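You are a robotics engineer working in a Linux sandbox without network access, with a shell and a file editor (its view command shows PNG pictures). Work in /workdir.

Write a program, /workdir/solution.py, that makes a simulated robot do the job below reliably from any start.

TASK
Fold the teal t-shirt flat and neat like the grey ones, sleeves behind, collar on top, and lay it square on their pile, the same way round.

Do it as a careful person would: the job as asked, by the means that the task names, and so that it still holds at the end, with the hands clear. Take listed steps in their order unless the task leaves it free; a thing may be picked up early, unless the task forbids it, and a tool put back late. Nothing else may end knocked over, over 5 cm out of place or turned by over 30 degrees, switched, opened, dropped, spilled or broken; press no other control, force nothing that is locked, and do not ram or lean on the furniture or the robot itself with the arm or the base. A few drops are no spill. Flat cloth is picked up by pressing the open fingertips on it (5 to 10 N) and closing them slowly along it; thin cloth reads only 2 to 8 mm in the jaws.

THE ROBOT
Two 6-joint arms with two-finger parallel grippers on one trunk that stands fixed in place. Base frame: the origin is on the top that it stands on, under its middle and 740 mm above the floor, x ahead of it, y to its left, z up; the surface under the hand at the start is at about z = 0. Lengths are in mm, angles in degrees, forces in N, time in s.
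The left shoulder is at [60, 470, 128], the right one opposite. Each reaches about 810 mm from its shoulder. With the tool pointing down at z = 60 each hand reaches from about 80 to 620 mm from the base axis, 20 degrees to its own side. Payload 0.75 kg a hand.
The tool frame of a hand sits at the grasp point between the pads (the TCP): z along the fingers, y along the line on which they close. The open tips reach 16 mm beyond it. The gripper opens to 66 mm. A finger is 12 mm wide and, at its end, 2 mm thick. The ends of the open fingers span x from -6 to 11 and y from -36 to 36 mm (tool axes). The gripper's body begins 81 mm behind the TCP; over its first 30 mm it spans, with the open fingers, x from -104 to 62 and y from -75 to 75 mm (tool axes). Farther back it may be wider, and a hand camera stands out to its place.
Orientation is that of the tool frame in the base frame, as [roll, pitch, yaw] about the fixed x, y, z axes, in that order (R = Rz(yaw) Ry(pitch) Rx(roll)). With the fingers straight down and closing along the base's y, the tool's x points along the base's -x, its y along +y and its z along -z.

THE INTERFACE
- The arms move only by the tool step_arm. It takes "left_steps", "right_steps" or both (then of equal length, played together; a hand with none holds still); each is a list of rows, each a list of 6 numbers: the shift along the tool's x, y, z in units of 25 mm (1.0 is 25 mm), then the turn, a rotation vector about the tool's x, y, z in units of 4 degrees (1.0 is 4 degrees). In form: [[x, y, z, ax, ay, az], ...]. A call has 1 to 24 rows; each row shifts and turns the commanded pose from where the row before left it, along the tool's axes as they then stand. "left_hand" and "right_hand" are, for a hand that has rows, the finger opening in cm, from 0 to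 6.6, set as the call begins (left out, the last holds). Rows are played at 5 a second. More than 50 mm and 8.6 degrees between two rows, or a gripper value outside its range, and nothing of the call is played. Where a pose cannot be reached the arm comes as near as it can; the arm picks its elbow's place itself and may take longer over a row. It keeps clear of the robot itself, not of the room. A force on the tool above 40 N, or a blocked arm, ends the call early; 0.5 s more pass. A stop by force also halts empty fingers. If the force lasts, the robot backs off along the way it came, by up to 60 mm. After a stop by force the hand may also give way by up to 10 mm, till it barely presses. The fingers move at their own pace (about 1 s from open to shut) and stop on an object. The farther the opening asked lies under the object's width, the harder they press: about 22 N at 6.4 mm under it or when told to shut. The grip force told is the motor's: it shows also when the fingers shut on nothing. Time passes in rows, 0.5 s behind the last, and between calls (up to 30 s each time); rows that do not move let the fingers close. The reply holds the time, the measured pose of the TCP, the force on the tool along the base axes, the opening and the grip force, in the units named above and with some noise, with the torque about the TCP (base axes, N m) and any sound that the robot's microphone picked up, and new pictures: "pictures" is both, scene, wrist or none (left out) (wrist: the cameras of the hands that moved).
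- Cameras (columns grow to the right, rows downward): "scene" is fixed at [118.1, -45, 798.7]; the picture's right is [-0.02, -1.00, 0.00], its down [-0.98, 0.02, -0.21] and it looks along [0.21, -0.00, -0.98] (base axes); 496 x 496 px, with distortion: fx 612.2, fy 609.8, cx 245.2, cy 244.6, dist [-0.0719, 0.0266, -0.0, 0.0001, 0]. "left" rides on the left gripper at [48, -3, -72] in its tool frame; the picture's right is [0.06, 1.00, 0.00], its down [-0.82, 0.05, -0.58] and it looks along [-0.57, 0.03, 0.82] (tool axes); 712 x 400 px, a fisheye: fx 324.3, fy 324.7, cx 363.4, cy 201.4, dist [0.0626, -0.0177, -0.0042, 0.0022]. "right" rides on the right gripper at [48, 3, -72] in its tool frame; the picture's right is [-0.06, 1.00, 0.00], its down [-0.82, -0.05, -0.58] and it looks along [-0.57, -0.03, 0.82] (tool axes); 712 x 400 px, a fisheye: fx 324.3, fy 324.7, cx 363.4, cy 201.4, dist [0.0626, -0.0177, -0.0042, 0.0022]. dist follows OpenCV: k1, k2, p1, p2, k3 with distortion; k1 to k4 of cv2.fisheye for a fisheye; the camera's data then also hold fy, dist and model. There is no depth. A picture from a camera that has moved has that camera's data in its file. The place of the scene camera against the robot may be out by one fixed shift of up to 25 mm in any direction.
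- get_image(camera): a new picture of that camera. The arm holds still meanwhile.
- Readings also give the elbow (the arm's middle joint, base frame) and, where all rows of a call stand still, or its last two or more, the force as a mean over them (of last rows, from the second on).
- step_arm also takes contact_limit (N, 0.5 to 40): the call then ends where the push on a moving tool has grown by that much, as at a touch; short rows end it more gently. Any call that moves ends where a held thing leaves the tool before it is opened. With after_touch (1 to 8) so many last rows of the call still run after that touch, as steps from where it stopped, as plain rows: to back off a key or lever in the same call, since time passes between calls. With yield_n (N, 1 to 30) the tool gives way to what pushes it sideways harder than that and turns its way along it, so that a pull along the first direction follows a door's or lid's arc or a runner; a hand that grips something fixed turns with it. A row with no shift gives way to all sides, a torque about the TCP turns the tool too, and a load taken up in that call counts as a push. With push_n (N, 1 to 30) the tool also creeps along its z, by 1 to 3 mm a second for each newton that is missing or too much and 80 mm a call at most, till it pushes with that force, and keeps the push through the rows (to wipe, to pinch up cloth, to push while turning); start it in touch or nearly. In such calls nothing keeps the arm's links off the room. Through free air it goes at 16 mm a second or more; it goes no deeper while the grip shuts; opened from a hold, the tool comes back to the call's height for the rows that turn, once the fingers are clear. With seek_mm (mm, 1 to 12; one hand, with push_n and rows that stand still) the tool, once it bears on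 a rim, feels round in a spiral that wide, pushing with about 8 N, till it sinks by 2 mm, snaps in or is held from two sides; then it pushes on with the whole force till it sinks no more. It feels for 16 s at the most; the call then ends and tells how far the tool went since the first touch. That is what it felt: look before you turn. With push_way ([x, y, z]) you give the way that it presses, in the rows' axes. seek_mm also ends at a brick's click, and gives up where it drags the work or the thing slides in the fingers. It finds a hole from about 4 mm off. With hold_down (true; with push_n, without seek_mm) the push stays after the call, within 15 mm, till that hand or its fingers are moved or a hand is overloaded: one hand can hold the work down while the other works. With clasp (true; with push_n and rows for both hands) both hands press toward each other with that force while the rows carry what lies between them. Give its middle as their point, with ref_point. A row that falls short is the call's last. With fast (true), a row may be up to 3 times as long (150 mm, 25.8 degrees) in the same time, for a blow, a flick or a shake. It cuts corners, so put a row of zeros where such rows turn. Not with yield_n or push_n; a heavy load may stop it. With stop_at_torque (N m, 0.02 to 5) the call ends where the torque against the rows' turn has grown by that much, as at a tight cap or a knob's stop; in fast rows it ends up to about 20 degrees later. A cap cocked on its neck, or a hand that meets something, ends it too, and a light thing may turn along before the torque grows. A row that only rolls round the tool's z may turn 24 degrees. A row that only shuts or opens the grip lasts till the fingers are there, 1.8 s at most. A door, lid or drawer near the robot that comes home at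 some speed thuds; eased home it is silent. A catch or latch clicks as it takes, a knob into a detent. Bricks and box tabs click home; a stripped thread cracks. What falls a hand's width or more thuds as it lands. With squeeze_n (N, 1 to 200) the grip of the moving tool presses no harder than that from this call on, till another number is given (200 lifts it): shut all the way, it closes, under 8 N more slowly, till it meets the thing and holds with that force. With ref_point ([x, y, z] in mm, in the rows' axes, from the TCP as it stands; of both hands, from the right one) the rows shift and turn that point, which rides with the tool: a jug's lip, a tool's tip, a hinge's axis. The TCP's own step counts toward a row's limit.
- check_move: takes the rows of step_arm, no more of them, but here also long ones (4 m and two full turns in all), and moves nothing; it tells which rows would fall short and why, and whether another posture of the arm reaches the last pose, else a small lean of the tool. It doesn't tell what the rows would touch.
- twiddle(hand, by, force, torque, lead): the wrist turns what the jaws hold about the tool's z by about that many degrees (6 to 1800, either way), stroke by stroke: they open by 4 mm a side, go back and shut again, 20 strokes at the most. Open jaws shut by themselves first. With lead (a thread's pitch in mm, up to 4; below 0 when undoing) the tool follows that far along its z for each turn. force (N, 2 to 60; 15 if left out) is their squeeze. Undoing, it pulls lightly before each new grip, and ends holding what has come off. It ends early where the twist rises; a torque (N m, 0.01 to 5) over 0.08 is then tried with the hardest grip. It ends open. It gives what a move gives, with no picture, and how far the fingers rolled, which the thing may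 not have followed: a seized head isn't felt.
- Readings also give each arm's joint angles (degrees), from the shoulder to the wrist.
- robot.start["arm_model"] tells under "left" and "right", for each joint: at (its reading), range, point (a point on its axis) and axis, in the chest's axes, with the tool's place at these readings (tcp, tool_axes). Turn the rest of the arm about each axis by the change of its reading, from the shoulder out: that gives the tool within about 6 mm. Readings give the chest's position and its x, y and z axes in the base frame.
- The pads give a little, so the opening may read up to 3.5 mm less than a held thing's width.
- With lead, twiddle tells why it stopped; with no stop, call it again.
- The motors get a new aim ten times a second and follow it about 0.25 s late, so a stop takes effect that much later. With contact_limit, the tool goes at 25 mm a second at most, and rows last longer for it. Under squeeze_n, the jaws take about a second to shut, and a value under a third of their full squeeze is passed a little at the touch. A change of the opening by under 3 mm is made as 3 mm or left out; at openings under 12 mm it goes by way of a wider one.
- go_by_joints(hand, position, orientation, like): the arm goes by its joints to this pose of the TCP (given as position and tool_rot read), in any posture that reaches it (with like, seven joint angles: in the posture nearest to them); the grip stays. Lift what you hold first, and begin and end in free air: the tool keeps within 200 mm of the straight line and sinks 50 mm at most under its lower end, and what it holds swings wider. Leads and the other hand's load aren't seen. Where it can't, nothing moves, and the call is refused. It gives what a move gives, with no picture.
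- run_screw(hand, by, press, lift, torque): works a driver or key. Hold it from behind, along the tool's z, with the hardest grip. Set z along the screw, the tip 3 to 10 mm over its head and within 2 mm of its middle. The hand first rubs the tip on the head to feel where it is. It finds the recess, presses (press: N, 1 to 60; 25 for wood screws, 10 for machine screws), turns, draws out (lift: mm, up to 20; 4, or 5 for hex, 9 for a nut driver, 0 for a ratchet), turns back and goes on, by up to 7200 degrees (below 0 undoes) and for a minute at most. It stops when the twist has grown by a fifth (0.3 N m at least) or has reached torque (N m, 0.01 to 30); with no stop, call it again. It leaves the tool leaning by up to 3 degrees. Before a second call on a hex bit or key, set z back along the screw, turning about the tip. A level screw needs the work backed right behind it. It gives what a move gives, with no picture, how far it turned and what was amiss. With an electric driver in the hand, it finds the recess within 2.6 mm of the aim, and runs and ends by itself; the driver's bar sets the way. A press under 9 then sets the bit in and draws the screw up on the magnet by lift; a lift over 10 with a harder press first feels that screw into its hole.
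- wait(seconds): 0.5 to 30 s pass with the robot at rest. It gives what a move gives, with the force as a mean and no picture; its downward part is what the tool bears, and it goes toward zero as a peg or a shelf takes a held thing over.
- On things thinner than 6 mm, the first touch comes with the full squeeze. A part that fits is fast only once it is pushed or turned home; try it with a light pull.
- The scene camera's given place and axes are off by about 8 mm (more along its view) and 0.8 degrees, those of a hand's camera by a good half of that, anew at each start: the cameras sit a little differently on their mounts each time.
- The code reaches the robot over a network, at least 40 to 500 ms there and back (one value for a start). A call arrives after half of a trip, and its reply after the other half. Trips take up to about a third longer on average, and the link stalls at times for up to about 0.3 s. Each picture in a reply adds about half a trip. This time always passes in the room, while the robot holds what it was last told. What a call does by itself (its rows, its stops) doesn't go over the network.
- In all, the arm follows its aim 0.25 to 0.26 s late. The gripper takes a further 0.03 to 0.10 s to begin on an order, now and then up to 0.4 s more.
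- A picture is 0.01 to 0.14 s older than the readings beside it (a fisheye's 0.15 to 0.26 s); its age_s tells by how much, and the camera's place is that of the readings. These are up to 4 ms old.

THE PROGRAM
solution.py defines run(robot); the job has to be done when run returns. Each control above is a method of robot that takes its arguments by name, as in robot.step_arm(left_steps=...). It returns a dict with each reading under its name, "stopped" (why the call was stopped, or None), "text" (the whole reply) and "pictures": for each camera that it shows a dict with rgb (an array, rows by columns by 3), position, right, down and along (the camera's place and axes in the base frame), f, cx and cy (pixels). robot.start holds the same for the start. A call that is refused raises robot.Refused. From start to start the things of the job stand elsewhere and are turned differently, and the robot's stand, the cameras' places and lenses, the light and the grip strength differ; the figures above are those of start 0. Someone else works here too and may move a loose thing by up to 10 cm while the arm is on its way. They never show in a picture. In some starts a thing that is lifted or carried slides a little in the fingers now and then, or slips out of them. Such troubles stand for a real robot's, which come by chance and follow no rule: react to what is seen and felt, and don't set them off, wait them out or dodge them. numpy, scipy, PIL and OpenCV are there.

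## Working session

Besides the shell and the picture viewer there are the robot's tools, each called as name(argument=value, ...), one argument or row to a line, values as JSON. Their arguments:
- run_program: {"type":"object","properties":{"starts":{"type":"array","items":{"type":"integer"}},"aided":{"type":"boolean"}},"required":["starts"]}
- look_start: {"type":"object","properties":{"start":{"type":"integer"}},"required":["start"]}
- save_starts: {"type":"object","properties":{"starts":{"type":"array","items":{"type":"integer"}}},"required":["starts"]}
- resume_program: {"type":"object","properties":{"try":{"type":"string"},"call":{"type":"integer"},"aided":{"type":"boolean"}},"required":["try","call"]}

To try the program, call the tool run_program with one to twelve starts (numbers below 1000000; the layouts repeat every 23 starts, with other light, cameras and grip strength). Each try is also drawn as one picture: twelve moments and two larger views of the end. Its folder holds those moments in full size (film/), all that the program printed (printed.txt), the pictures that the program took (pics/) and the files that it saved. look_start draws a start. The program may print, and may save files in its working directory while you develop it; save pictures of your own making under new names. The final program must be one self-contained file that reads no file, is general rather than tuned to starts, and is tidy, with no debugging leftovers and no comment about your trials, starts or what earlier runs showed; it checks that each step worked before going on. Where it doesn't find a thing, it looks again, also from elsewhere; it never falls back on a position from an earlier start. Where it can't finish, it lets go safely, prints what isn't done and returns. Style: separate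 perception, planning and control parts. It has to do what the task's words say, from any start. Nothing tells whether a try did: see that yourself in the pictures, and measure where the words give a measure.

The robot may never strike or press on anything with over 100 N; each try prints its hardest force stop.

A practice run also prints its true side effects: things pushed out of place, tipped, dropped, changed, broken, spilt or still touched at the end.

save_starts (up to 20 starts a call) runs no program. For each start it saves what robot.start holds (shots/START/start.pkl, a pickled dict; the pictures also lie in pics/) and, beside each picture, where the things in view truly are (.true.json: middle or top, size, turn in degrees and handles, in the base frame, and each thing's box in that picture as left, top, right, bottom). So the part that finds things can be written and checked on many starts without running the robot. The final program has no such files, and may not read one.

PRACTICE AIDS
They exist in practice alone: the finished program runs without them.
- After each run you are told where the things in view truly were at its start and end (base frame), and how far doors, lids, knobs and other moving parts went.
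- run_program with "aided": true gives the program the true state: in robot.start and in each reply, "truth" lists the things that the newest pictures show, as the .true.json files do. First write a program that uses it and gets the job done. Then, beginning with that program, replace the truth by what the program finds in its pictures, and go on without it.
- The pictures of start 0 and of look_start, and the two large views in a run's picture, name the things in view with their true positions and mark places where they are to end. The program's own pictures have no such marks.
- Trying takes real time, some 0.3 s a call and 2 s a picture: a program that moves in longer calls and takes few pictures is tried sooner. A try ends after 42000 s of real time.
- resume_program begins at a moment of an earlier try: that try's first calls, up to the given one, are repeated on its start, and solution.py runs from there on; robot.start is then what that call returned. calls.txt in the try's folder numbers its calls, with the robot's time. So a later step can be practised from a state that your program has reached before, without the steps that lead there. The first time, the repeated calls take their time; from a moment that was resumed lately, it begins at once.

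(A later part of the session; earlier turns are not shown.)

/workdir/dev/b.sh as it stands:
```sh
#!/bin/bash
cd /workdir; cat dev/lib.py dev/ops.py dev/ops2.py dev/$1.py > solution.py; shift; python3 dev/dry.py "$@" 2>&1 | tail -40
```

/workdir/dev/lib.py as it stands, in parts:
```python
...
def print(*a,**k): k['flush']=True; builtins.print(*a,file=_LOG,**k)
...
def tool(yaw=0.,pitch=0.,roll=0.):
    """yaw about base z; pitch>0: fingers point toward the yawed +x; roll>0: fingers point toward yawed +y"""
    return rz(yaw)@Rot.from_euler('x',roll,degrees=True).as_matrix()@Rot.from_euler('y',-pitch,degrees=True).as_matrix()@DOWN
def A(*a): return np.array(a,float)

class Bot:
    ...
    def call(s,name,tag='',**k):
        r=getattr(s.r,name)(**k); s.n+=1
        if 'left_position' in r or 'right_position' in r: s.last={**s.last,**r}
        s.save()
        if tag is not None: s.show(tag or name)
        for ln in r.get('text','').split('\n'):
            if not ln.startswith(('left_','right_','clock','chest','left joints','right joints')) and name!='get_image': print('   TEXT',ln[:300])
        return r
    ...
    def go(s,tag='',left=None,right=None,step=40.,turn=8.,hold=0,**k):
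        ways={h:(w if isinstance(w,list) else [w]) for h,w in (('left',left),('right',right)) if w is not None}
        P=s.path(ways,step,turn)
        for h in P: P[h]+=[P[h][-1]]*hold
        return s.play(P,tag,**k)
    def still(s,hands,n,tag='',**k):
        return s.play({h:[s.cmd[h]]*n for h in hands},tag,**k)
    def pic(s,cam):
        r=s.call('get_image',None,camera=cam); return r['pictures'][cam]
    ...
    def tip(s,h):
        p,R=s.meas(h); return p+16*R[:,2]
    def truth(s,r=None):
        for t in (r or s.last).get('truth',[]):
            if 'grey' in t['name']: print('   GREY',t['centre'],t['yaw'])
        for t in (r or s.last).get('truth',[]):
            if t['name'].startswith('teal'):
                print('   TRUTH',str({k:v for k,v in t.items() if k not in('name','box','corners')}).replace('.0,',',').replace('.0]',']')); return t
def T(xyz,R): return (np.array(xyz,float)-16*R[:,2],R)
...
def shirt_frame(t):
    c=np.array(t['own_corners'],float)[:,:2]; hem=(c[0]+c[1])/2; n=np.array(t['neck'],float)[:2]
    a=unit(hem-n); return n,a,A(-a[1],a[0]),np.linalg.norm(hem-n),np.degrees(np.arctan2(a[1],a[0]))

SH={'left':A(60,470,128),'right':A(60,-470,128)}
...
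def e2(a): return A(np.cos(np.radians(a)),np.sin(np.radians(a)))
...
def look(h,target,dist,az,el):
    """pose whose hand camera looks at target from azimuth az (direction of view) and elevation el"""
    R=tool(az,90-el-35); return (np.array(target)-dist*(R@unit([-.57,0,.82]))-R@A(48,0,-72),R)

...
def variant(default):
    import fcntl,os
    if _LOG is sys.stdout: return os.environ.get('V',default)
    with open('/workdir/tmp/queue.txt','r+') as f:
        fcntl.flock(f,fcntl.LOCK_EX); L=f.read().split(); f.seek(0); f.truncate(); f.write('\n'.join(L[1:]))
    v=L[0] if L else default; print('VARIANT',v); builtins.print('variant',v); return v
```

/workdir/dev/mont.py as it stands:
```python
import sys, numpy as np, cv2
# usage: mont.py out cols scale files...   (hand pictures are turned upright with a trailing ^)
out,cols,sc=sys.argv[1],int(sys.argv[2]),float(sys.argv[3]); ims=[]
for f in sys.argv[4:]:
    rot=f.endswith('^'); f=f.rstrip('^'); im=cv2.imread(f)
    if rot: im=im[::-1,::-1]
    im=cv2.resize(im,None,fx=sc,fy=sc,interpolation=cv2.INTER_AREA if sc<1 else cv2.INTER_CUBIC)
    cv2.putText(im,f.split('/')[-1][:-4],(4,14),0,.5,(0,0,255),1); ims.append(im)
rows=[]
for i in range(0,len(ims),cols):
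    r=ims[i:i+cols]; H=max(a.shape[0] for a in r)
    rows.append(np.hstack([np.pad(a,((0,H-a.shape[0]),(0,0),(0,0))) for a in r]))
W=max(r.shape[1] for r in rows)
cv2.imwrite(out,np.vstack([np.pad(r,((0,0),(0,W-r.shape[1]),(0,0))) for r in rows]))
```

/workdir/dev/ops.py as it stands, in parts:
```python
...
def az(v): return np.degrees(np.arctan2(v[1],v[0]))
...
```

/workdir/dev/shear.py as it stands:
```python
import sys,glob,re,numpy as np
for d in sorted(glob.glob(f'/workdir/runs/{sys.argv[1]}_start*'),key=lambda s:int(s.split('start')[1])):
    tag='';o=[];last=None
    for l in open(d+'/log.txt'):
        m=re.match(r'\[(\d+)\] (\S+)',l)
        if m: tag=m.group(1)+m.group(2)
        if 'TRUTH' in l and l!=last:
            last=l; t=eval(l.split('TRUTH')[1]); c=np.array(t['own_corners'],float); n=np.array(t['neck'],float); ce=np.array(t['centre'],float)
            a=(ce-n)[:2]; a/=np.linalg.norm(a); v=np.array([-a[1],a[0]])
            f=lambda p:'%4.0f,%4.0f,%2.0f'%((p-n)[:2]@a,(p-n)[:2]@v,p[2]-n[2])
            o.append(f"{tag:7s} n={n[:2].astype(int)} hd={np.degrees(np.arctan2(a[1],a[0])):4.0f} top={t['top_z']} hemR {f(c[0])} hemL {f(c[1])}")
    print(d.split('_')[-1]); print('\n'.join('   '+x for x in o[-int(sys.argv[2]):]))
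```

View /workdir/tmp/o.png

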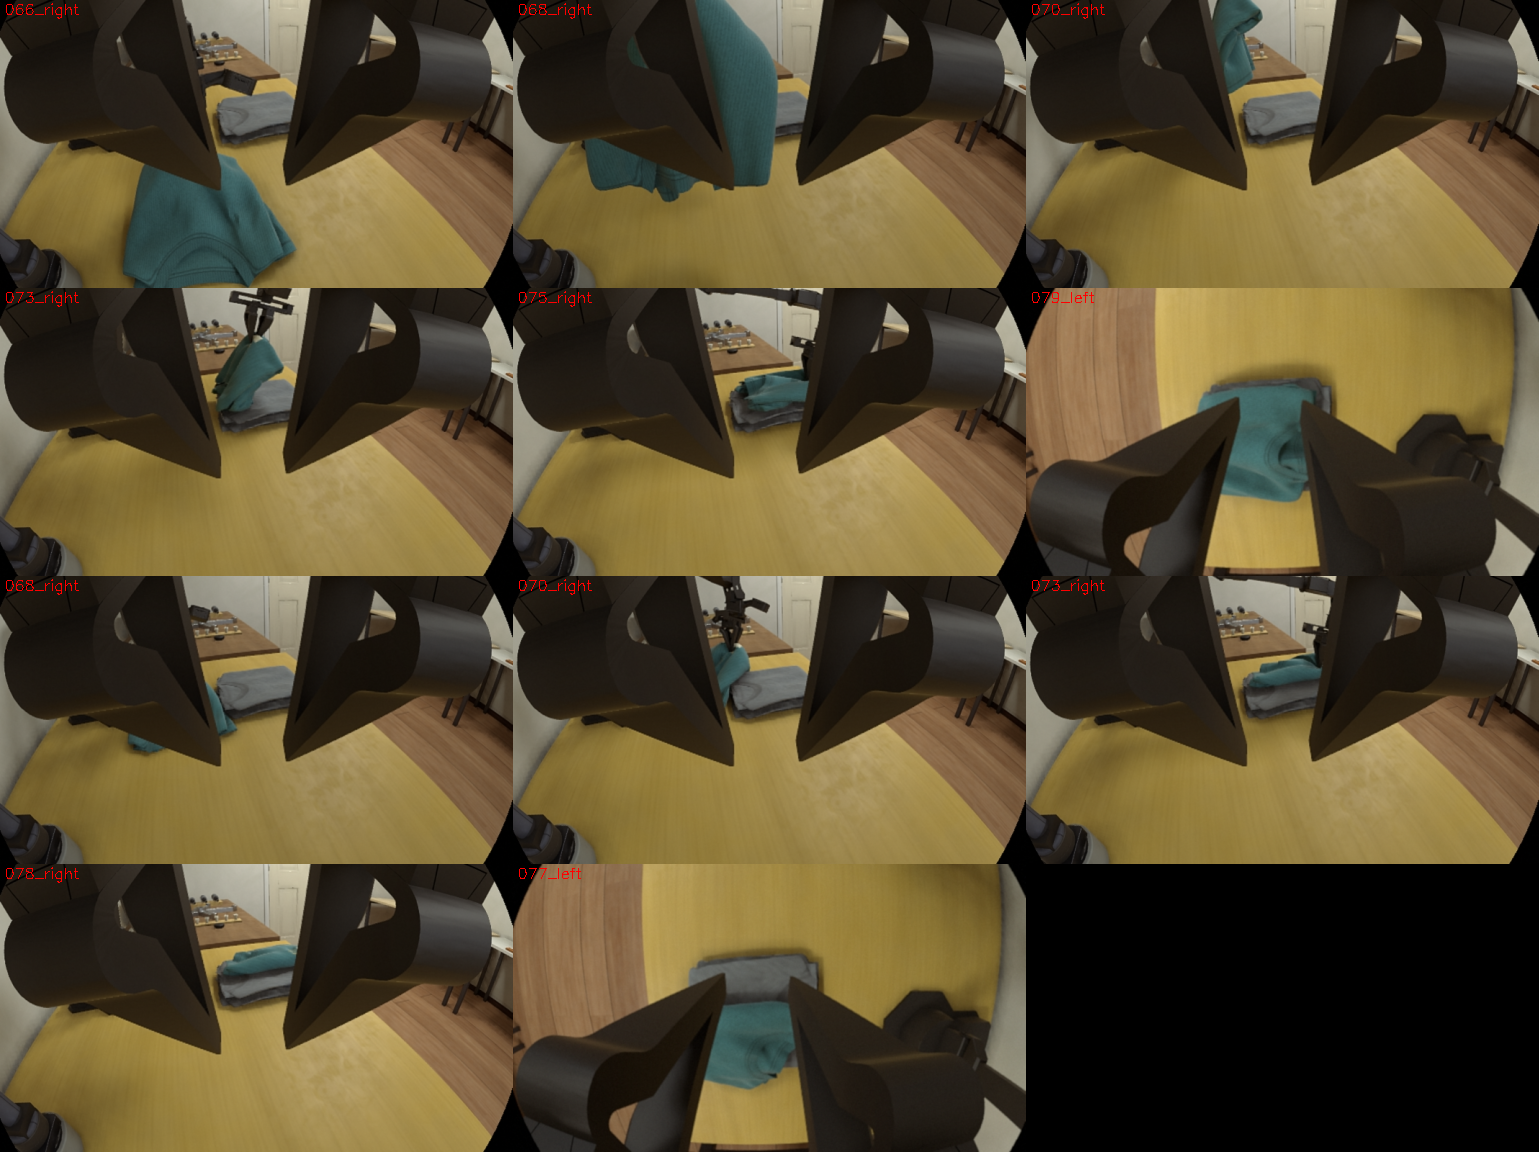

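```bash
cd /workdir; python3 - <<'EOF'
import cv2,numpy as np
o=[]
for n,c in (('070_right',(340,60)),('073_right',(350,130)),('075_right',(370,150)),('080_right',(370,150))):
    im=cv2.imread(f'runs/033_start0/pics/{n}.png')[::-1,::-1]; x,y=c; y=max(y,90)
    o.append(cv2.resize(im[y-90:y+90,x-90:x+90],None,fx=2.2,fy=2.2,interpolation=cv2.INTER_CUBIC))
im=cv2.imread('runs/033_start0/pics/079_left.png'); a=cv2.resize(im[90:330,200:470],None,fx=2.5,fy=2.5,interpolation=cv2.INTER_CUBIC)
t=np.hstack(o); a=np.pad(a,((0,0),(0,t.shape[1]-a.shape[1]),(0,0)))
cv2.imwrite('tmp/o.png',np.vstack([t,a]))
EOF
grep -E "TRUTH|^\[|  l tip" runs/033_start0/log.txt | cut -c1-230 | tail -42
```

```text
[1] open t=95.9 rt=7 stop=None
    l tip=[157. 164.  36.] e=[ 0.  0. -0.] r=[-0.1  0.1  0.4] w=281 F=[-0. -1.  2.] gap=26.2 gf=0.0
[2] up t=99.0 rt=15 stop=None
    l tip=[242. 155.  88.] e=[-1.  3. -2.] r=[ 0.  -0.2  0.1] w=404 F=[-2.  2. -0.] gap=26.2 gf=0.1
[3] over t=99.8 rt=16 stop=None
    l tip=[244. 152.  67.] e=[1. 2. 5.] r=[ 0.   0.1 -0. ] w=399 F=[ 0. -0.  2.] gap=55.2 gf=0.0
[4] low t=101.0 rt=19 stop=None
    l tip=[244. 151.  26.] e=[1. 1. 2.] r=[ 0.   0.1 -0. ] w=386 F=[-0. -1.  1.] gap=55.2 gf=0.1
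[5] settle t=101.9 rt=24 stop=None
    l tip=[243. 150.  18.] e=[-0.  0.  0.] r=[-0.1  0.1 -0.1] w=383 F=[1. 0. 2.] gap=55.2 gf=0.1
[6] press t=103.5 rt=36 stop=None
    l tip=[242. 149.   4.] e=[ -0.  -1. -13.] r=[-0.4 -0.   0. ] w=379 F=[-0.  1. 10.] gap=55.2 gf=0.1
[7] close t=106.6 rt=71 stop=None
    l tip=[243. 147.   4.] e=[ -0.  -3. -14.] r=[-0.9 -0.3  0.5] w=379 F=[ 1. -2. 10.] gap=7.3 gf=15.7
[8] lift t=107.8 rt=86 stop=None
    l tip=[243. 158.  62.] e=[0. 6. 2.] r=[0.9 0.5 0.2] w=365 F=[ 2. -3.  0.] gap=6.9 gf=14.0
   TRUTH {'centre': [242, 104, 32], 'top_z': 97, 'own_corners': [[322, 15, 14], [183, -13, 4], [258, 71, 12], [200, 74, 18]], 'lies_open': 0.24, 'neck': [231, -6, 4]}
[10] lift t=111.0 rt=116 stop=None
    l tip=[252.  90. 303.] e=[ 2. -0. -7.] r=[2.2 1.2 0.3] w=565 F=[ 1. -0. -1.] gap=6.9 gf=13.4
   TRUTH {'centre': [245, 78, 238], 'top_z': 335, 'own_corners': [[279, 55, 121], [207, 58, 98], [265, 76, 206], [205, 51, 222]], 'lies_open': 0.11, 'neck': [232, 23, 143]}
[12] carry t=114.5 rt=149 stop=None
    l tip=[304. 408. 323.] e=[-1.  0.  3.] r=[-0.2  0.7  0.7] w=483 F=[ 2. -0.  2.] gap=6.5 gf=13.3
   TRUTH {'centre': [296, 405, 252], 'top_z': 352, 'own_corners': [[292, 380, 134], [284, 432, 110], [309, 385, 223], [271, 437, 233]], 'lies_open': 0.11, 'neck': [268, 407, 153]}
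[14] lay t=117.2 rt=172 stop=None
    l tip=[415. 415. 179.] e=[-5.  7.  4.] r=[-0.3  0.9  0.4] w=491 F=[-5.  0. -1.] gap=6.5 gf=13.2
   TRUTH {'centre': [389, 411, 117], 'top_z': 204, 'own_corners': [[343, 386, 43], [304, 460, 44], [382, 388, 84], [360, 448, 101]], 'lies_open': 0.15, 'neck': [326, 426, 48]}
[16] lay t=119.7 rt=196 stop=None
    l tip=[533. 410.  65.] e=[-4.  2.  3.] r=[-0.4  0.8  0.4] w=554 F=[-7.  0. -1.] gap=6.5 gf=13.4
   TRUTH {'centre': [465, 408, 62], 'top_z': 93, 'own_corners': [[355, 370, 53], [332, 442, 57], [429, 385, 61], [437, 447, 65]], 'lies_open': 0.22, 'neck': [361, 424, 67]}
[18] open t=121.0 rt=208 stop=None
    l tip=[534. 410.  65.] e=[-3.  2.  3.] r=[-0.4  0.7  0.4] w=554 F=[-6.  1. -0.] gap=25.6 gf=0.1
[19] up t=126.4 rt=219 stop=None
    l tip=[410. 310. 330.] e=[1. 3. 0.] r=[ 0.1  1.2 -0.3] w=560 F=[ 5. -1.  4.] gap=25.6 gf=0.0
[20] up t=127.5 rt=220 stop=None
    l tip=[411. 312. 331.] e=[1. 4. 1.] r=[-0.1  1.  -0.4] w=549 F=[ 5. -2.  4.] gap=25.6 gf=0.1
   TRUTH {'centre': [464, 408, 62], 'top_z': 91, 'own_corners': [[354, 370, 52], [331, 444, 56], [427, 385, 62], [436, 447, 65]], 'lies_open': 0.23, 'neck': [360, 425, 62]}
```

View /workdir/tmp/o.png

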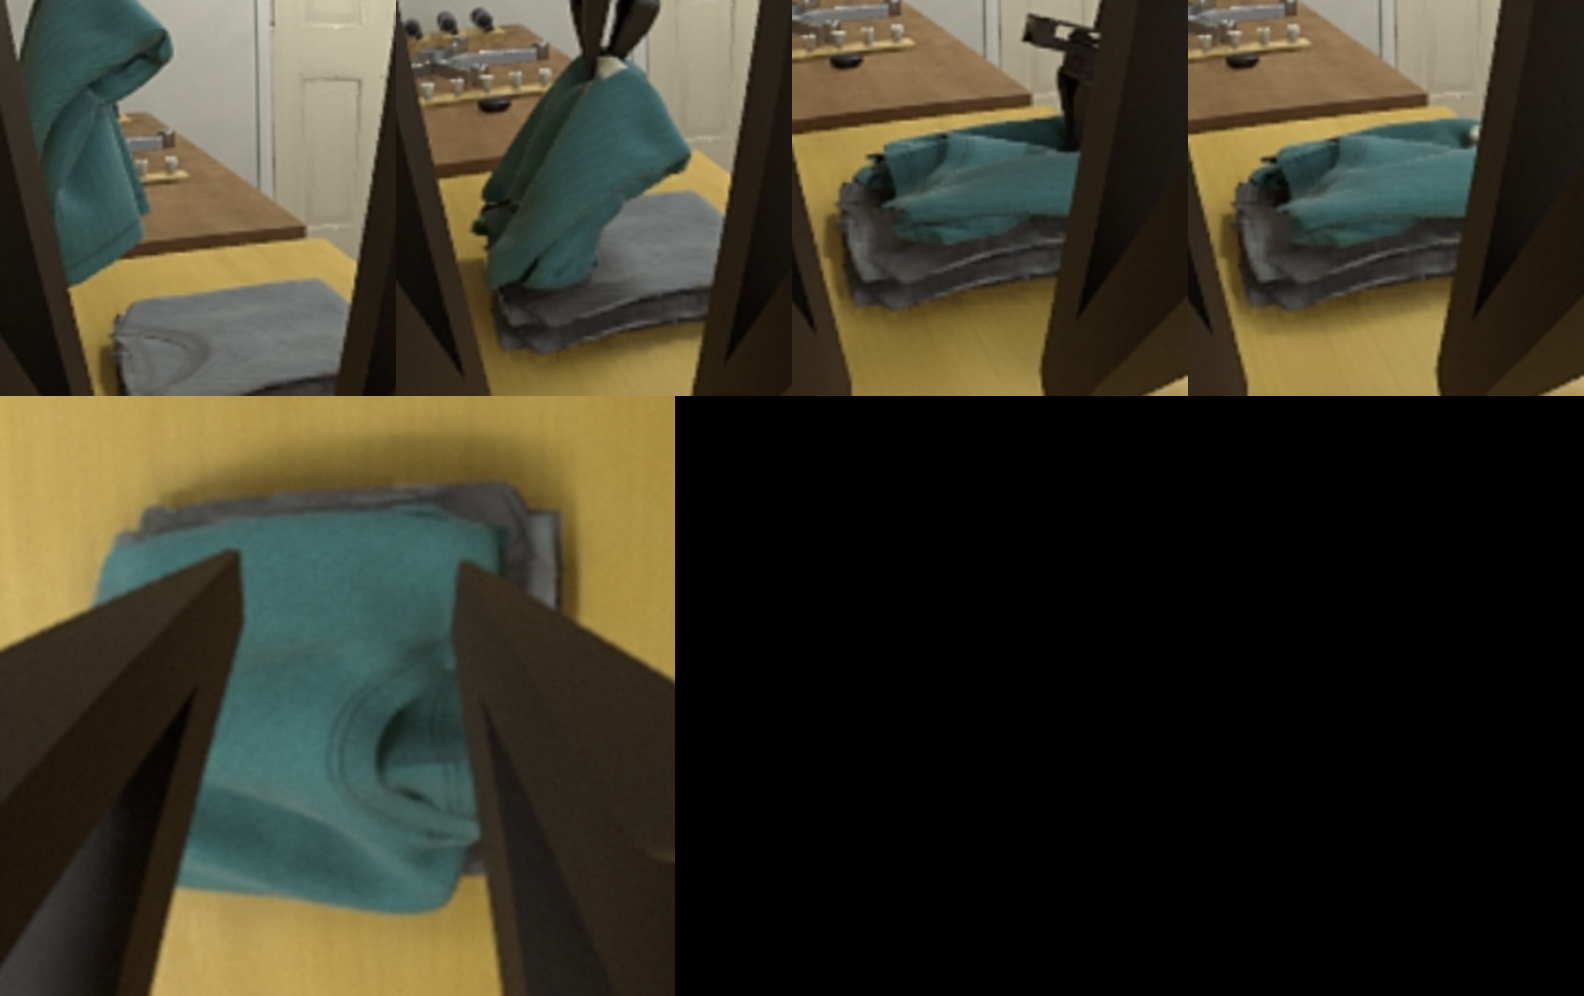

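```bash
cd /workdir; grep TRUTH runs/032_start0/log.txt | tail -1 | cut -c1-100; cat >> dev/ops2.py <<'EOF'
def trail(pts,h0,off=45.,L=145.,step=20.):
    """hitch points along a polyline with the heading that the towed packet takes"""
    pts=np.array(pts,float); s=np.r_[0,np.cumsum(np.linalg.norm(np.diff(pts,axis=0),axis=1))]; n=int(np.ceil(s[-1]/step))
    P=np.array([np.interp(np.linspace(0,s[-1],n+1),s,pts[:,i]) for i in range(2)]).T; h=h0; out=[]
    for a,c in zip(P[:-1],P[1:]):
        eq=az(c-a)-off; h=eq+2*np.degrees(np.arctan(np.tan(np.radians(h-eq)/2)*np.exp(-np.linalg.norm(c-a)/L))); out.append([*c,h])
    return np.array(out)
def endlook(b,pile):
    b.truth(b.go('up',left=[(b.cmd['left'][0]+A(10,0,70),None)],step=30))
    b.truth(b.go('up',left=[T([pile[0]-10,pile[1]-70,270],tool(0,-18)),T([pile[0]-10,pile[1]-70,270],tool(90,-18))],left_hand=6.6,hold=1,pictures='wrist')); b.pic('right')
EOF
cat > dev/e24.py <<'EOF'
def run(robot):
    b=Bot(robot); V=variant('70,0,0'); pile=A(430,408); z,bow,lean=[float(v) for v in V.split(',')]
    b.still(['right'],1,'open',right_hand=2.6); p,R=b.cmd['right']
    b.go('up',right=[(p+A(0,-10,60),R),look('right',[380,330,30],430,80,40)],step=48,right_hand=6.6)
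    g0=b.tip('left')[:2]; g1=pile+A(112,84); m=(g0+g1)/2+bow*e2(130)
    P=trail([g0,m,g1],90); n=len(P); print(P.round())
    Z=np.interp(np.arange(n),[0,4,n-4,n-1],[35,z,z,62])
    way=[T([p[0],p[1],zz],tool(p[2]-90,0,lean)) for p,zz in zip(P,Z)]
    for i in range(0,n,9):
        b.truth(b.go('tow',left=way[i:i+9],step=30)); b.truth(b.call('get_image',None,camera='right'))
    b.still(['left'],1,'open',left_hand=2.6); endlook(b,pile)
EOF
dev/b.sh e24 031_start0 40 2>&1 | grep -v TRUTH | grep -E "DRY|Err|WARN|UNRE" | tail -14; echo "68,0,-15 60,25,-15 75,25,-35" > tmp/queue.txt
```

```text
   TRUTH {'centre': [356, 87, 13], 'top_z': 36, 'own_corners': [[227, 18, 13], [227, 189, 11], [295,
DRY n=1  r j5 0 j6 55 j7 67..67 el 38 tilt 30 clear 60 pole 171
DRY n=12  r j5 8 j6 63 j7 -21..66 el 55 tilt 36 clear 87 pole 172
DRY n=11  l j5 8 j6 61 j7 -19..79 el 133 tilt 0 clear 99 pole 117
DRY n=9  l j5 0 j6 64 j7 -71..-27 el 122 tilt 0 clear 167 pole 314
DRY n=8  l j5 0 j6 73 j7 -93..-75 el 105 tilt 0 clear 159 pole 408
DRY n=1  l j5 0 j6 73 j7 -93..-93 el 78 tilt 0 clear 159 pole 409
DRY n=3  l j5 0 j6 87 j7 -93..-93 el 75 tilt 0 clear 182 pole 409
DRY n=24  l j5 18 j6 116 j7 -84..103 el 78 tilt 18 clear 238 pole 402
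DRY n=1  l j5 18 j6 96 j7 103..103 el 78 tilt 18 clear 330 pole 408
```

resume_program(
  try="031_start0",
  call=40,
  aided=true,
)

```text
start 0: the program ran to its end; ended at 116 s after 13 calls; force stops 0; side effects: none; picture: runs/035_start0/film.png
truly, at the start (base frame, mm): teal t-shirt middle [317.0, -9.0, 2.0], its own corners (two of the hem, then the upper outer ends) [[592.0, -167.0, 2.0], [559.0, 196.0, 3.0], [166.0, 253.0, 3.0], [216.0, -294.0, 3.0]], the middle of its top edge [94.0, -29.0, 2.0], 100% lying open; folded grey t-shirt middle [430.0, 408.0, 31.0], turned 91.0 degrees; folded grey t-shirt middle [422.0, 403.0, 10.0], turned 89.0 degrees
truly, at the end (base frame, mm): teal t-shirt middle [439.0, 379.0, 49.0], its own corners (two of the hem, then the upper outer ends) [[331.0, 282.0, 47.0], [309.0, 402.0, 53.0], [405.0, 356.0, 47.0], [403.0, 419.0, 59.0]], the middle of its top edge [325.0, 396.0, 50.0], 29% lying open; folded grey t-shirt middle [430.0, 408.0, 31.0], turned 91.0 degrees; folded grey t-shirt middle [422.0, 403.0, 10.0], turned 89.0 degrees
variant 68,0,-15
```

resume_program(
  try="031_start0",
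  call=40,
  aided=true,
)

```text
start 0: the program ran to its end; ended at 116 s after 13 calls; force stops 0; side effects: none; picture: runs/036_start0/film.png
truly, at the start (base frame, mm): teal t-shirt middle [317.0, -9.0, 2.0], its own corners (two of the hem, then the upper outer ends) [[592.0, -167.0, 2.0], [559.0, 196.0, 3.0], [166.0, 253.0, 3.0], [216.0, -294.0, 3.0]], the middle of its top edge [94.0, -29.0, 2.0], 100% lying open; folded grey t-shirt middle [430.0, 408.0, 31.0], turned 91.0 degrees; folded grey t-shirt middle [422.0, 403.0, 10.0], turned 89.0 degrees
truly, at the end (base frame, mm): teal t-shirt middle [431.0, 388.0, 50.0], its own corners (two of the hem, then the upper outer ends) [[309.0, 311.0, 59.0], [302.0, 423.0, 51.0], [394.0, 367.0, 47.0], [400.0, 432.0, 58.0]], the middle of its top edge [320.0, 414.0, 49.0], 30% lying open
variant 60,25,-15
```

resume_program(
  try="031_start0",
  call=40,
  aided=true,
)

```text
start 0: the program ran to its end; ended at 116 s after 13 calls; force stops 0; side effects: none; picture: runs/037_start0/film.png
truly, at the start (base frame, mm): teal t-shirt middle [317.0, -9.0, 2.0], its own corners (two of the hem, then the upper outer ends) [[592.0, -167.0, 2.0], [559.0, 196.0, 3.0], [166.0, 253.0, 3.0], [216.0, -294.0, 3.0]], the middle of its top edge [94.0, -29.0, 2.0], 100% lying open; folded grey t-shirt middle [430.0, 408.0, 31.0], turned 91.0 degrees; folded grey t-shirt middle [422.0, 403.0, 10.0], turned 89.0 degrees
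truly, at the end (base frame, mm): teal t-shirt middle [430.0, 386.0, 50.0], its own corners (two of the hem, then the upper outer ends) [[312.0, 304.0, 58.0], [300.0, 420.0, 49.0], [394.0, 368.0, 47.0], [398.0, 430.0, 58.0]], the middle of its top edge [318.0, 412.0, 50.0], 30% lying open
variant 75,25,-35
```

```bash
cd /workdir; for r in 035 036 037; do ls runs/${r}_start0/pics/*.png | xargs -n1 basename | tr '\n' ' '; echo; python3 dev/shear.py $r 9; done; python3 dev/mont.py tmp/o.png 3 0.72 $(for r in 035 036 037; do ls runs/${r}_start0/pics/*_left.png | tail -1; done) $(for r in 035 036 037; do echo $(ls runs/${r}_start0/pics/*_right.png | tail -1)^; done) $(for r in 035 036 037; do echo $(ls runs/${r}_start0/pics/*_right.png | tail -3 | head -1)^; done)
```

```text
060_right.png 063_right.png 065_right.png 070_left.png 071_right.png 
start0
   3tow    n=[173  85] hd=  34 top=78 hemR   33, -91, 9 hemL  -15,  38, 2
   3tow    n=[173  86] hd=  34 top=78 hemR   33, -91, 9 hemL  -16,  37, 2
   5tow    n=[230 280] hd=  -1 top=75 hemR   32,-102, 9 hemL  -20,  24, 3
   5tow    n=[231 280] hd=   0 top=75 hemR   30,-102, 9 hemL  -21,  24, 3
   7tow    n=[325 396] hd=  -8 top=71 hemR   23,-112,-3 hemL  -17,   4, 3
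   7tow    n=[325 396] hd=  -8 top=71 hemR   23,-112,-2 hemL  -17,   4, 3
   10up    n=[325 396] hd=  -8 top=70 hemR   23,-112,-3 hemL  -17,   4, 3
060_right.png 063_right.png 065_right.png 070_left.png 071_right.png 
start0
   3tow    n=[165  93] hd=  35 top=70 hemR   32, -92, 9 hemL  -16,  37, 2
   3tow    n=[165  94] hd=  35 top=70 hemR   33, -92, 9 hemL  -16,  37, 3
   5tow    n=[216 301] hd=  -4 top=67 hemR   31,-101,10 hemL  -20,  21, 3
   7tow    n=[319 414] hd= -13 top=72 hemR   14,-103,10 hemL  -19,   5, 2
   7tow    n=[320 414] hd= -13 top=72 hemR   13,-103,10 hemL  -20,   5, 2
   10up    n=[320 414] hd= -13 top=72 hemR   13,-103,10 hemL  -20,   5, 2
060_right.png 063_right.png 065_right.png 070_left.png 071_right.png 
start0
   3tow    n=[168  99] hd=  34 top=85 hemR   33, -92, 9 hemL  -17,  37, 2
   3tow    n=[168 100] hd=  34 top=85 hemR   32, -92, 9 hemL  -17,  37, 2
   5tow    n=[217 295] hd=  -2 top=79 hemR   33,-102,10 hemL  -21,  21, 3
   5tow    n=[218 296] hd=  -2 top=79 hemR   32,-102, 9 hemL  -21,  21, 2
   7tow    n=[318 411] hd= -12 top=72 hemR   16,-106, 8 hemL  -19,   5,-1
   7tow    n=[318 412] hd= -13 top=72 hemR   18,-107, 8 hemL  -19,   4,-1
   10up    n=[318 412] hd= -13 top=72 hemR   19,-107, 8 hemL  -19,   4,-1
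```

View /workdir/tmp/o.png

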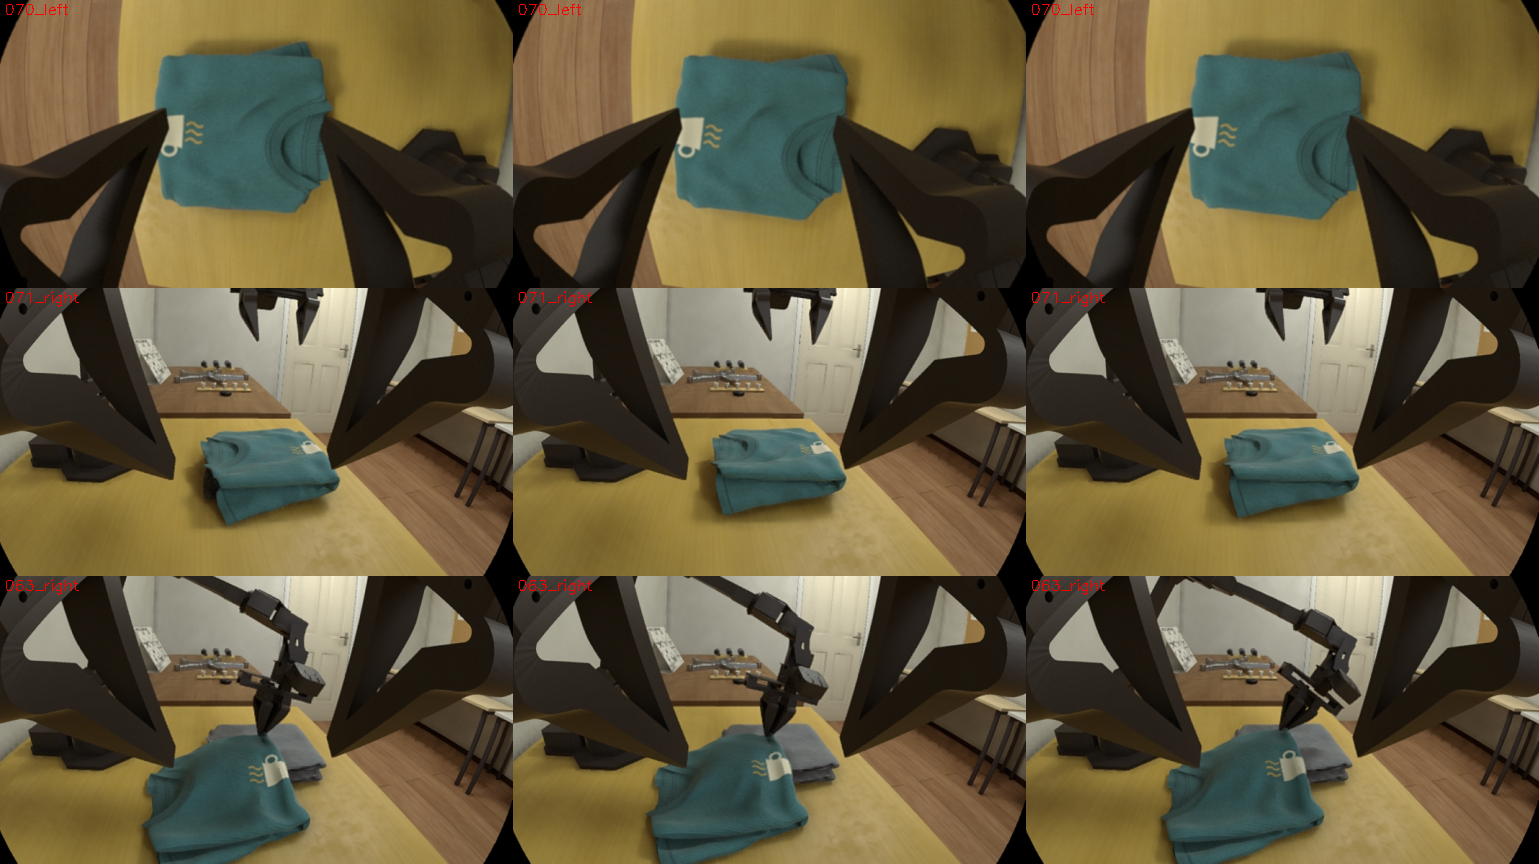

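```bash
cd /workdir; python3 dev/ortho.py 260 600 240 560 65 1.5 035.0:070_left 036.0:070_left 037.0:070_left; for s in 0 2 3 4 7 9 13 23; do echo $s $(grep -A6 -E "^\[[0-9]+\] up" runs/031_start$s/log.txt | grep TRUTH | head -2 | sed 's/.*own_corners//; s/.lies_open.*neck/ neck/' | cut -c1-120); done; cat dev/ortho.py
```

```text
0 ': [[420, 128, 2], [204, 129, 2], [289, -247, 1], [513, -257, 3]], neck': [239, -352, 2]} ': [[278, 129, 2], [206, 127, 1], [296, -244, 1], [199, -262, 5]], neck': [248, -349, 2]}
2 ': [[418, 152, 2], [209, 139, 1], [295, -245, 1], [529, -231, 5]], neck': [259, -335, 2]} ': [[283, 141, 2], [214, 136, 1], [301, -242, 1], [220, -247, 5]], neck': [274, -335, 2]}
3 ': [[423, 133, 2], [200, 124, 2], [310, -254, 1], [524, -248, 1]], neck': [253, -350, 2]} ': [[298, 129, 2], [204, 123, 1], [317, -253, 1], [224, -252, 5]], neck': [266, -349, 2]}
4 ': [[421, 133, 2], [205, 135, 2], [282, -230, 1], [518, -251, 3]], neck': [243, -344, 2]} ': [[278, 130, 4], [204, 131, 2], [293, -228, 1], [210, -265, 8]], neck': [256, -344, 2]}
7 ': [[431, 149, 2], [197, 146, 2], [293, -236, 1], [526, -234, 8]], neck': [255, -332, 2]} ': [[304, 142, 2], [199, 142, 1], [296, -236, 1], [229, -239, 5]], neck': [270, -334, 2]}
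9 ': [[432, 145, 4], [211, 137, 1], [296, -253, 1], [530, -240, 5]], neck': [257, -337, 2]} ': [[305, 140, 2], [211, 133, 1], [300, -251, 1], [213, -249, 5]], neck': [265, -338, 2]}
13 ': [[416, 141, 2], [196, 134, 2], [300, -246, 1], [516, -244, 4]], neck': [244, -342, 2]} ': [[279, 138, 2], [203, 132, 2], [314, -244, 1], [203, -253, 5]], neck': [254, -340, 2]}
23 ': [[412, 125, 2], [203, 124, 2], [271, -246, 1], [512, -258, 3]], neck': [238, -356, 2]} ': [[273, 124, 2], [203, 122, 1], [277, -244, 1], [197, -270, 8]], neck': [251, -353, 2]}
import sys, json, glob, numpy as np, cv2
def project(cam,P):
    d=P-np.array(cam['position']); X=d@np.array(cam['right']); Y=d@np.array(cam['down']); Z=d@np.array(cam['along'])
    k=cam['dist']
    if cam['model']=='fisheye':
        r=np.hypot(X,Y)+1e-9; t=np.arctan2(r,Z); td=t*(1+k[0]*t**2+k[1]*t**4+k[2]*t**6+k[3]*t**8); x=X/r*td; y=Y/r*td
        x=np.where(t<1.35,x,1e3)
    else:
        x=X/Z; y=Y/Z; r2=x*x+y*y; g=1+k[0]*r2+k[1]*r2*r2; x=x*g; y=y*g
    return cam['f']*x+cam['cx'],cam['fy']*y+cam['cy']
def ortho(f,x0,x1,y0,y1,z=4,res=1.):
    cam=json.load(open(f[:-4]+'.json')); im=cv2.imread(f)
    xs=np.arange(x1,x0,-res); ys=np.arange(y1,y0,-res); X,Y=np.meshgrid(xs,ys,indexing='ij')
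    u,v=project(cam,np.stack([X,Y,0*X+z],-1))
    o=cv2.remap(im,u.astype('f4'),v.astype('f4'),cv2.INTER_CUBIC)
    for x in range(int(np.ceil(x0/100))*100,int(x1),100):
        cv2.putText(o,str(x),(0,int((x1-x)/res)),0,.4,(0,0,255))
        for y in range(int(np.ceil(y0/100))*100,int(y1),100):
            cv2.drawMarker(o,(int((y1-y)/res),int((x1-x)/res)),(0,0,255),0,6)
            cv2.putText(o,str(y),(int((y1-y)/res),10),0,.4,(0,0,255))
    cv2.putText(o,f.split('/')[-1][:-4],(30,o.shape[0]-5),0,.45,(255,255,255))
    return o
if __name__=='__main__':
    # ortho.py x0 x1 y0 y1 z res run:name ...
    a=[float(v) for v in sys.argv[1:7]]; ims=[]
    for s in sys.argv[7:]:
        r,n=s.split(':'); d=r.replace('.','_start') if '.' in r else r+'_*'
        ims.append(ortho(glob.glob(f'/workdir/runs/{d}/pics/{n}*.png')[0],*a)); cv2.putText(ims[-1],r,(160,ims[-1].shape[0]-5),0,.45,(255,255,255))
    c=max(1,1500//ims[0].shape[1]); c=min(c,len(ims))
    while len(ims)%c: ims.append(0*ims[0])
    cv2.imwrite('/workdir/tmp/o.png',np.vstack([np.hstack(ims[i:i+c]) for i in range(0,len(ims),c)]))
```

View /workdir/tmp/o.png

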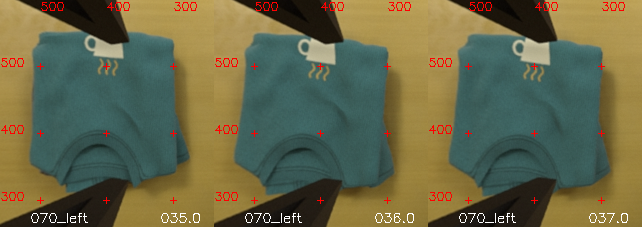

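```bash
cd /workdir; cat > tmp/geo.py <<'EOF'
import json,sys,numpy as np
exec(open('/workdir/dev/lib.py').read()); exec(open('/workdir/dev/ops.py').read())
BODY=np.array([[62,75,-81],[62,-75,-81],[-40,75,-81],[-40,-75,-81],[-104,25,-81],[-104,-25,-81],[-130,25,-120],[-130,-25,-120]])
def pole(h,p,R):
    B=p+np.vstack([BODY,[[0,35,16],[0,-35,16],[0,75,-111],[0,-75,-111]]])@R.T; d=(np.hypot(B[:,0],B[:,1])-np.where(B[:,2]<70,55,25)).min()
    w=(p-200*R[:,2])[:2]; S=SH[h][:2]; t=np.linspace(0,1,30)[:,None]
    return min(d,np.linalg.norm(np.vstack([S+(w-S)*t,w+((p-90*R[:,2])[:2]-w)*t]),axis=1).min()-65)
def best(h,xy,a0):
    o=[]
    for tw in range(-45,46,5):
        for p in range(-36,37,2):
            P,R=T([*xy,4],tool(a0+tw,p))
            if np.linalg.norm(P-200*R[:,2]-SH[h])<=586 and pole(h,P,R)>35: o.append((tw*tw*.7+p*p,tw,p))
    return min(o)[1:] if o else None
for s in range(23):
    th=json.load(open(f'/workdir/shots/{s}/pics/000_scene.true.json'))['things']
    t=[x for x in th if x['name'].startswith('teal')][0]; n,a,l,L,yaw=shirt_frame(t)
    ps=n+a*32+l*106; ph=n+a*(L-22)+l*82; ang=az(ph-ps)
    print(s,n.round(),round(yaw),'ps',ps.round(),best('right',ps,ang),'ph',ph.round(),best('left',ph,ang-180))
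EOF
python3 tmp/geo.py
```

```text
0 [ 94. -29.] 5 ps [116.  79.] (0, -2) ph [546.  94.] (-5, -12)
1 [ 80. -65.] -3 ps [117.  39.] (0, -4) ph [545.  -5.] (-15, -30)
2 [  86. -115.] 17 ps [85. -4.] (-15, -8) ph [503. 100.] (0, 0)
3 [ 113. -111.] 9 ps [127.  -1.] (0, 0) ph [556.  44.] (-15, -24)
4 [103. -64.] 2 ps [132.  43.] (0, 0) ph [562.  31.] (-10, -28)
5 [ 122. -141.] 9 ps [137. -31.] (0, 0) ph [566.  11.] (-20, -34)
6 [  80. -138.] 20 ps [ 74. -27.] None ph [486.  96.] (0, 0)
7 [107. -95.] 7 ps [126.  14.] (0, 0) ph [554.  44.] (-15, -24)
8 [  72. -117.] 10 ps [86. -7.] (-10, -8) ph [514.  41.] (-5, -18)
9 [ 83. -34.] 1 ps [112.  73.] (5, -4) ph [542.  60.] (-5, -18)
10 [  83. -113.] 18 ps [81. -2.] None ph [498. 106.] (0, 0)
11 [ 95. -72.] -2 ps [131.  33.] (0, 0) ph [559.  -6.] (-20, -32)
12 [ 111. -152.] 7 ps [131. -43.] (0, 0) ph [561. -17.] (-25, -36)
13 [ 95. -31.] 0 ps [128.  75.] (0, 0) ph [557.  47.] (-5, -24)
14 [120. -81.] 7 ps [139.  28.] (0, 0) ph [568.  56.] (-15, -24)
15 [  77. -125.] 13 ps [ 84. -14.] (-20, -10) ph [508.  62.] (-5, -12)
16 [112. -18.] 2 ps [140.  89.] (0, 0) ph [571.  79.] (-10, -20)
17 [ 80. -17.] -2 ps [117.  88.] (5, -4) ph [545.  45.] (-10, -20)
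18 [ 93. -65.] 5 ps [115.  43.] (0, 0) ph [545.  58.] (-5, -20)
19 [66. 16.] 9 ps [ 81. 126.] (-25, -18) ph [509. 170.] (0, 0)
20 [ 88. -72.] 7 ps [106.  37.] (0, 0) ph [535.  69.] (-10, -14)
21 [  84. -157.] 21 ps [ 76. -47.] (-40, -6) ph [486.  84.] (0, 0)
22 [74. 38.] 10 ps [ 87. 148.] (-35, -28) ph [514. 199.] (0, 0)
```

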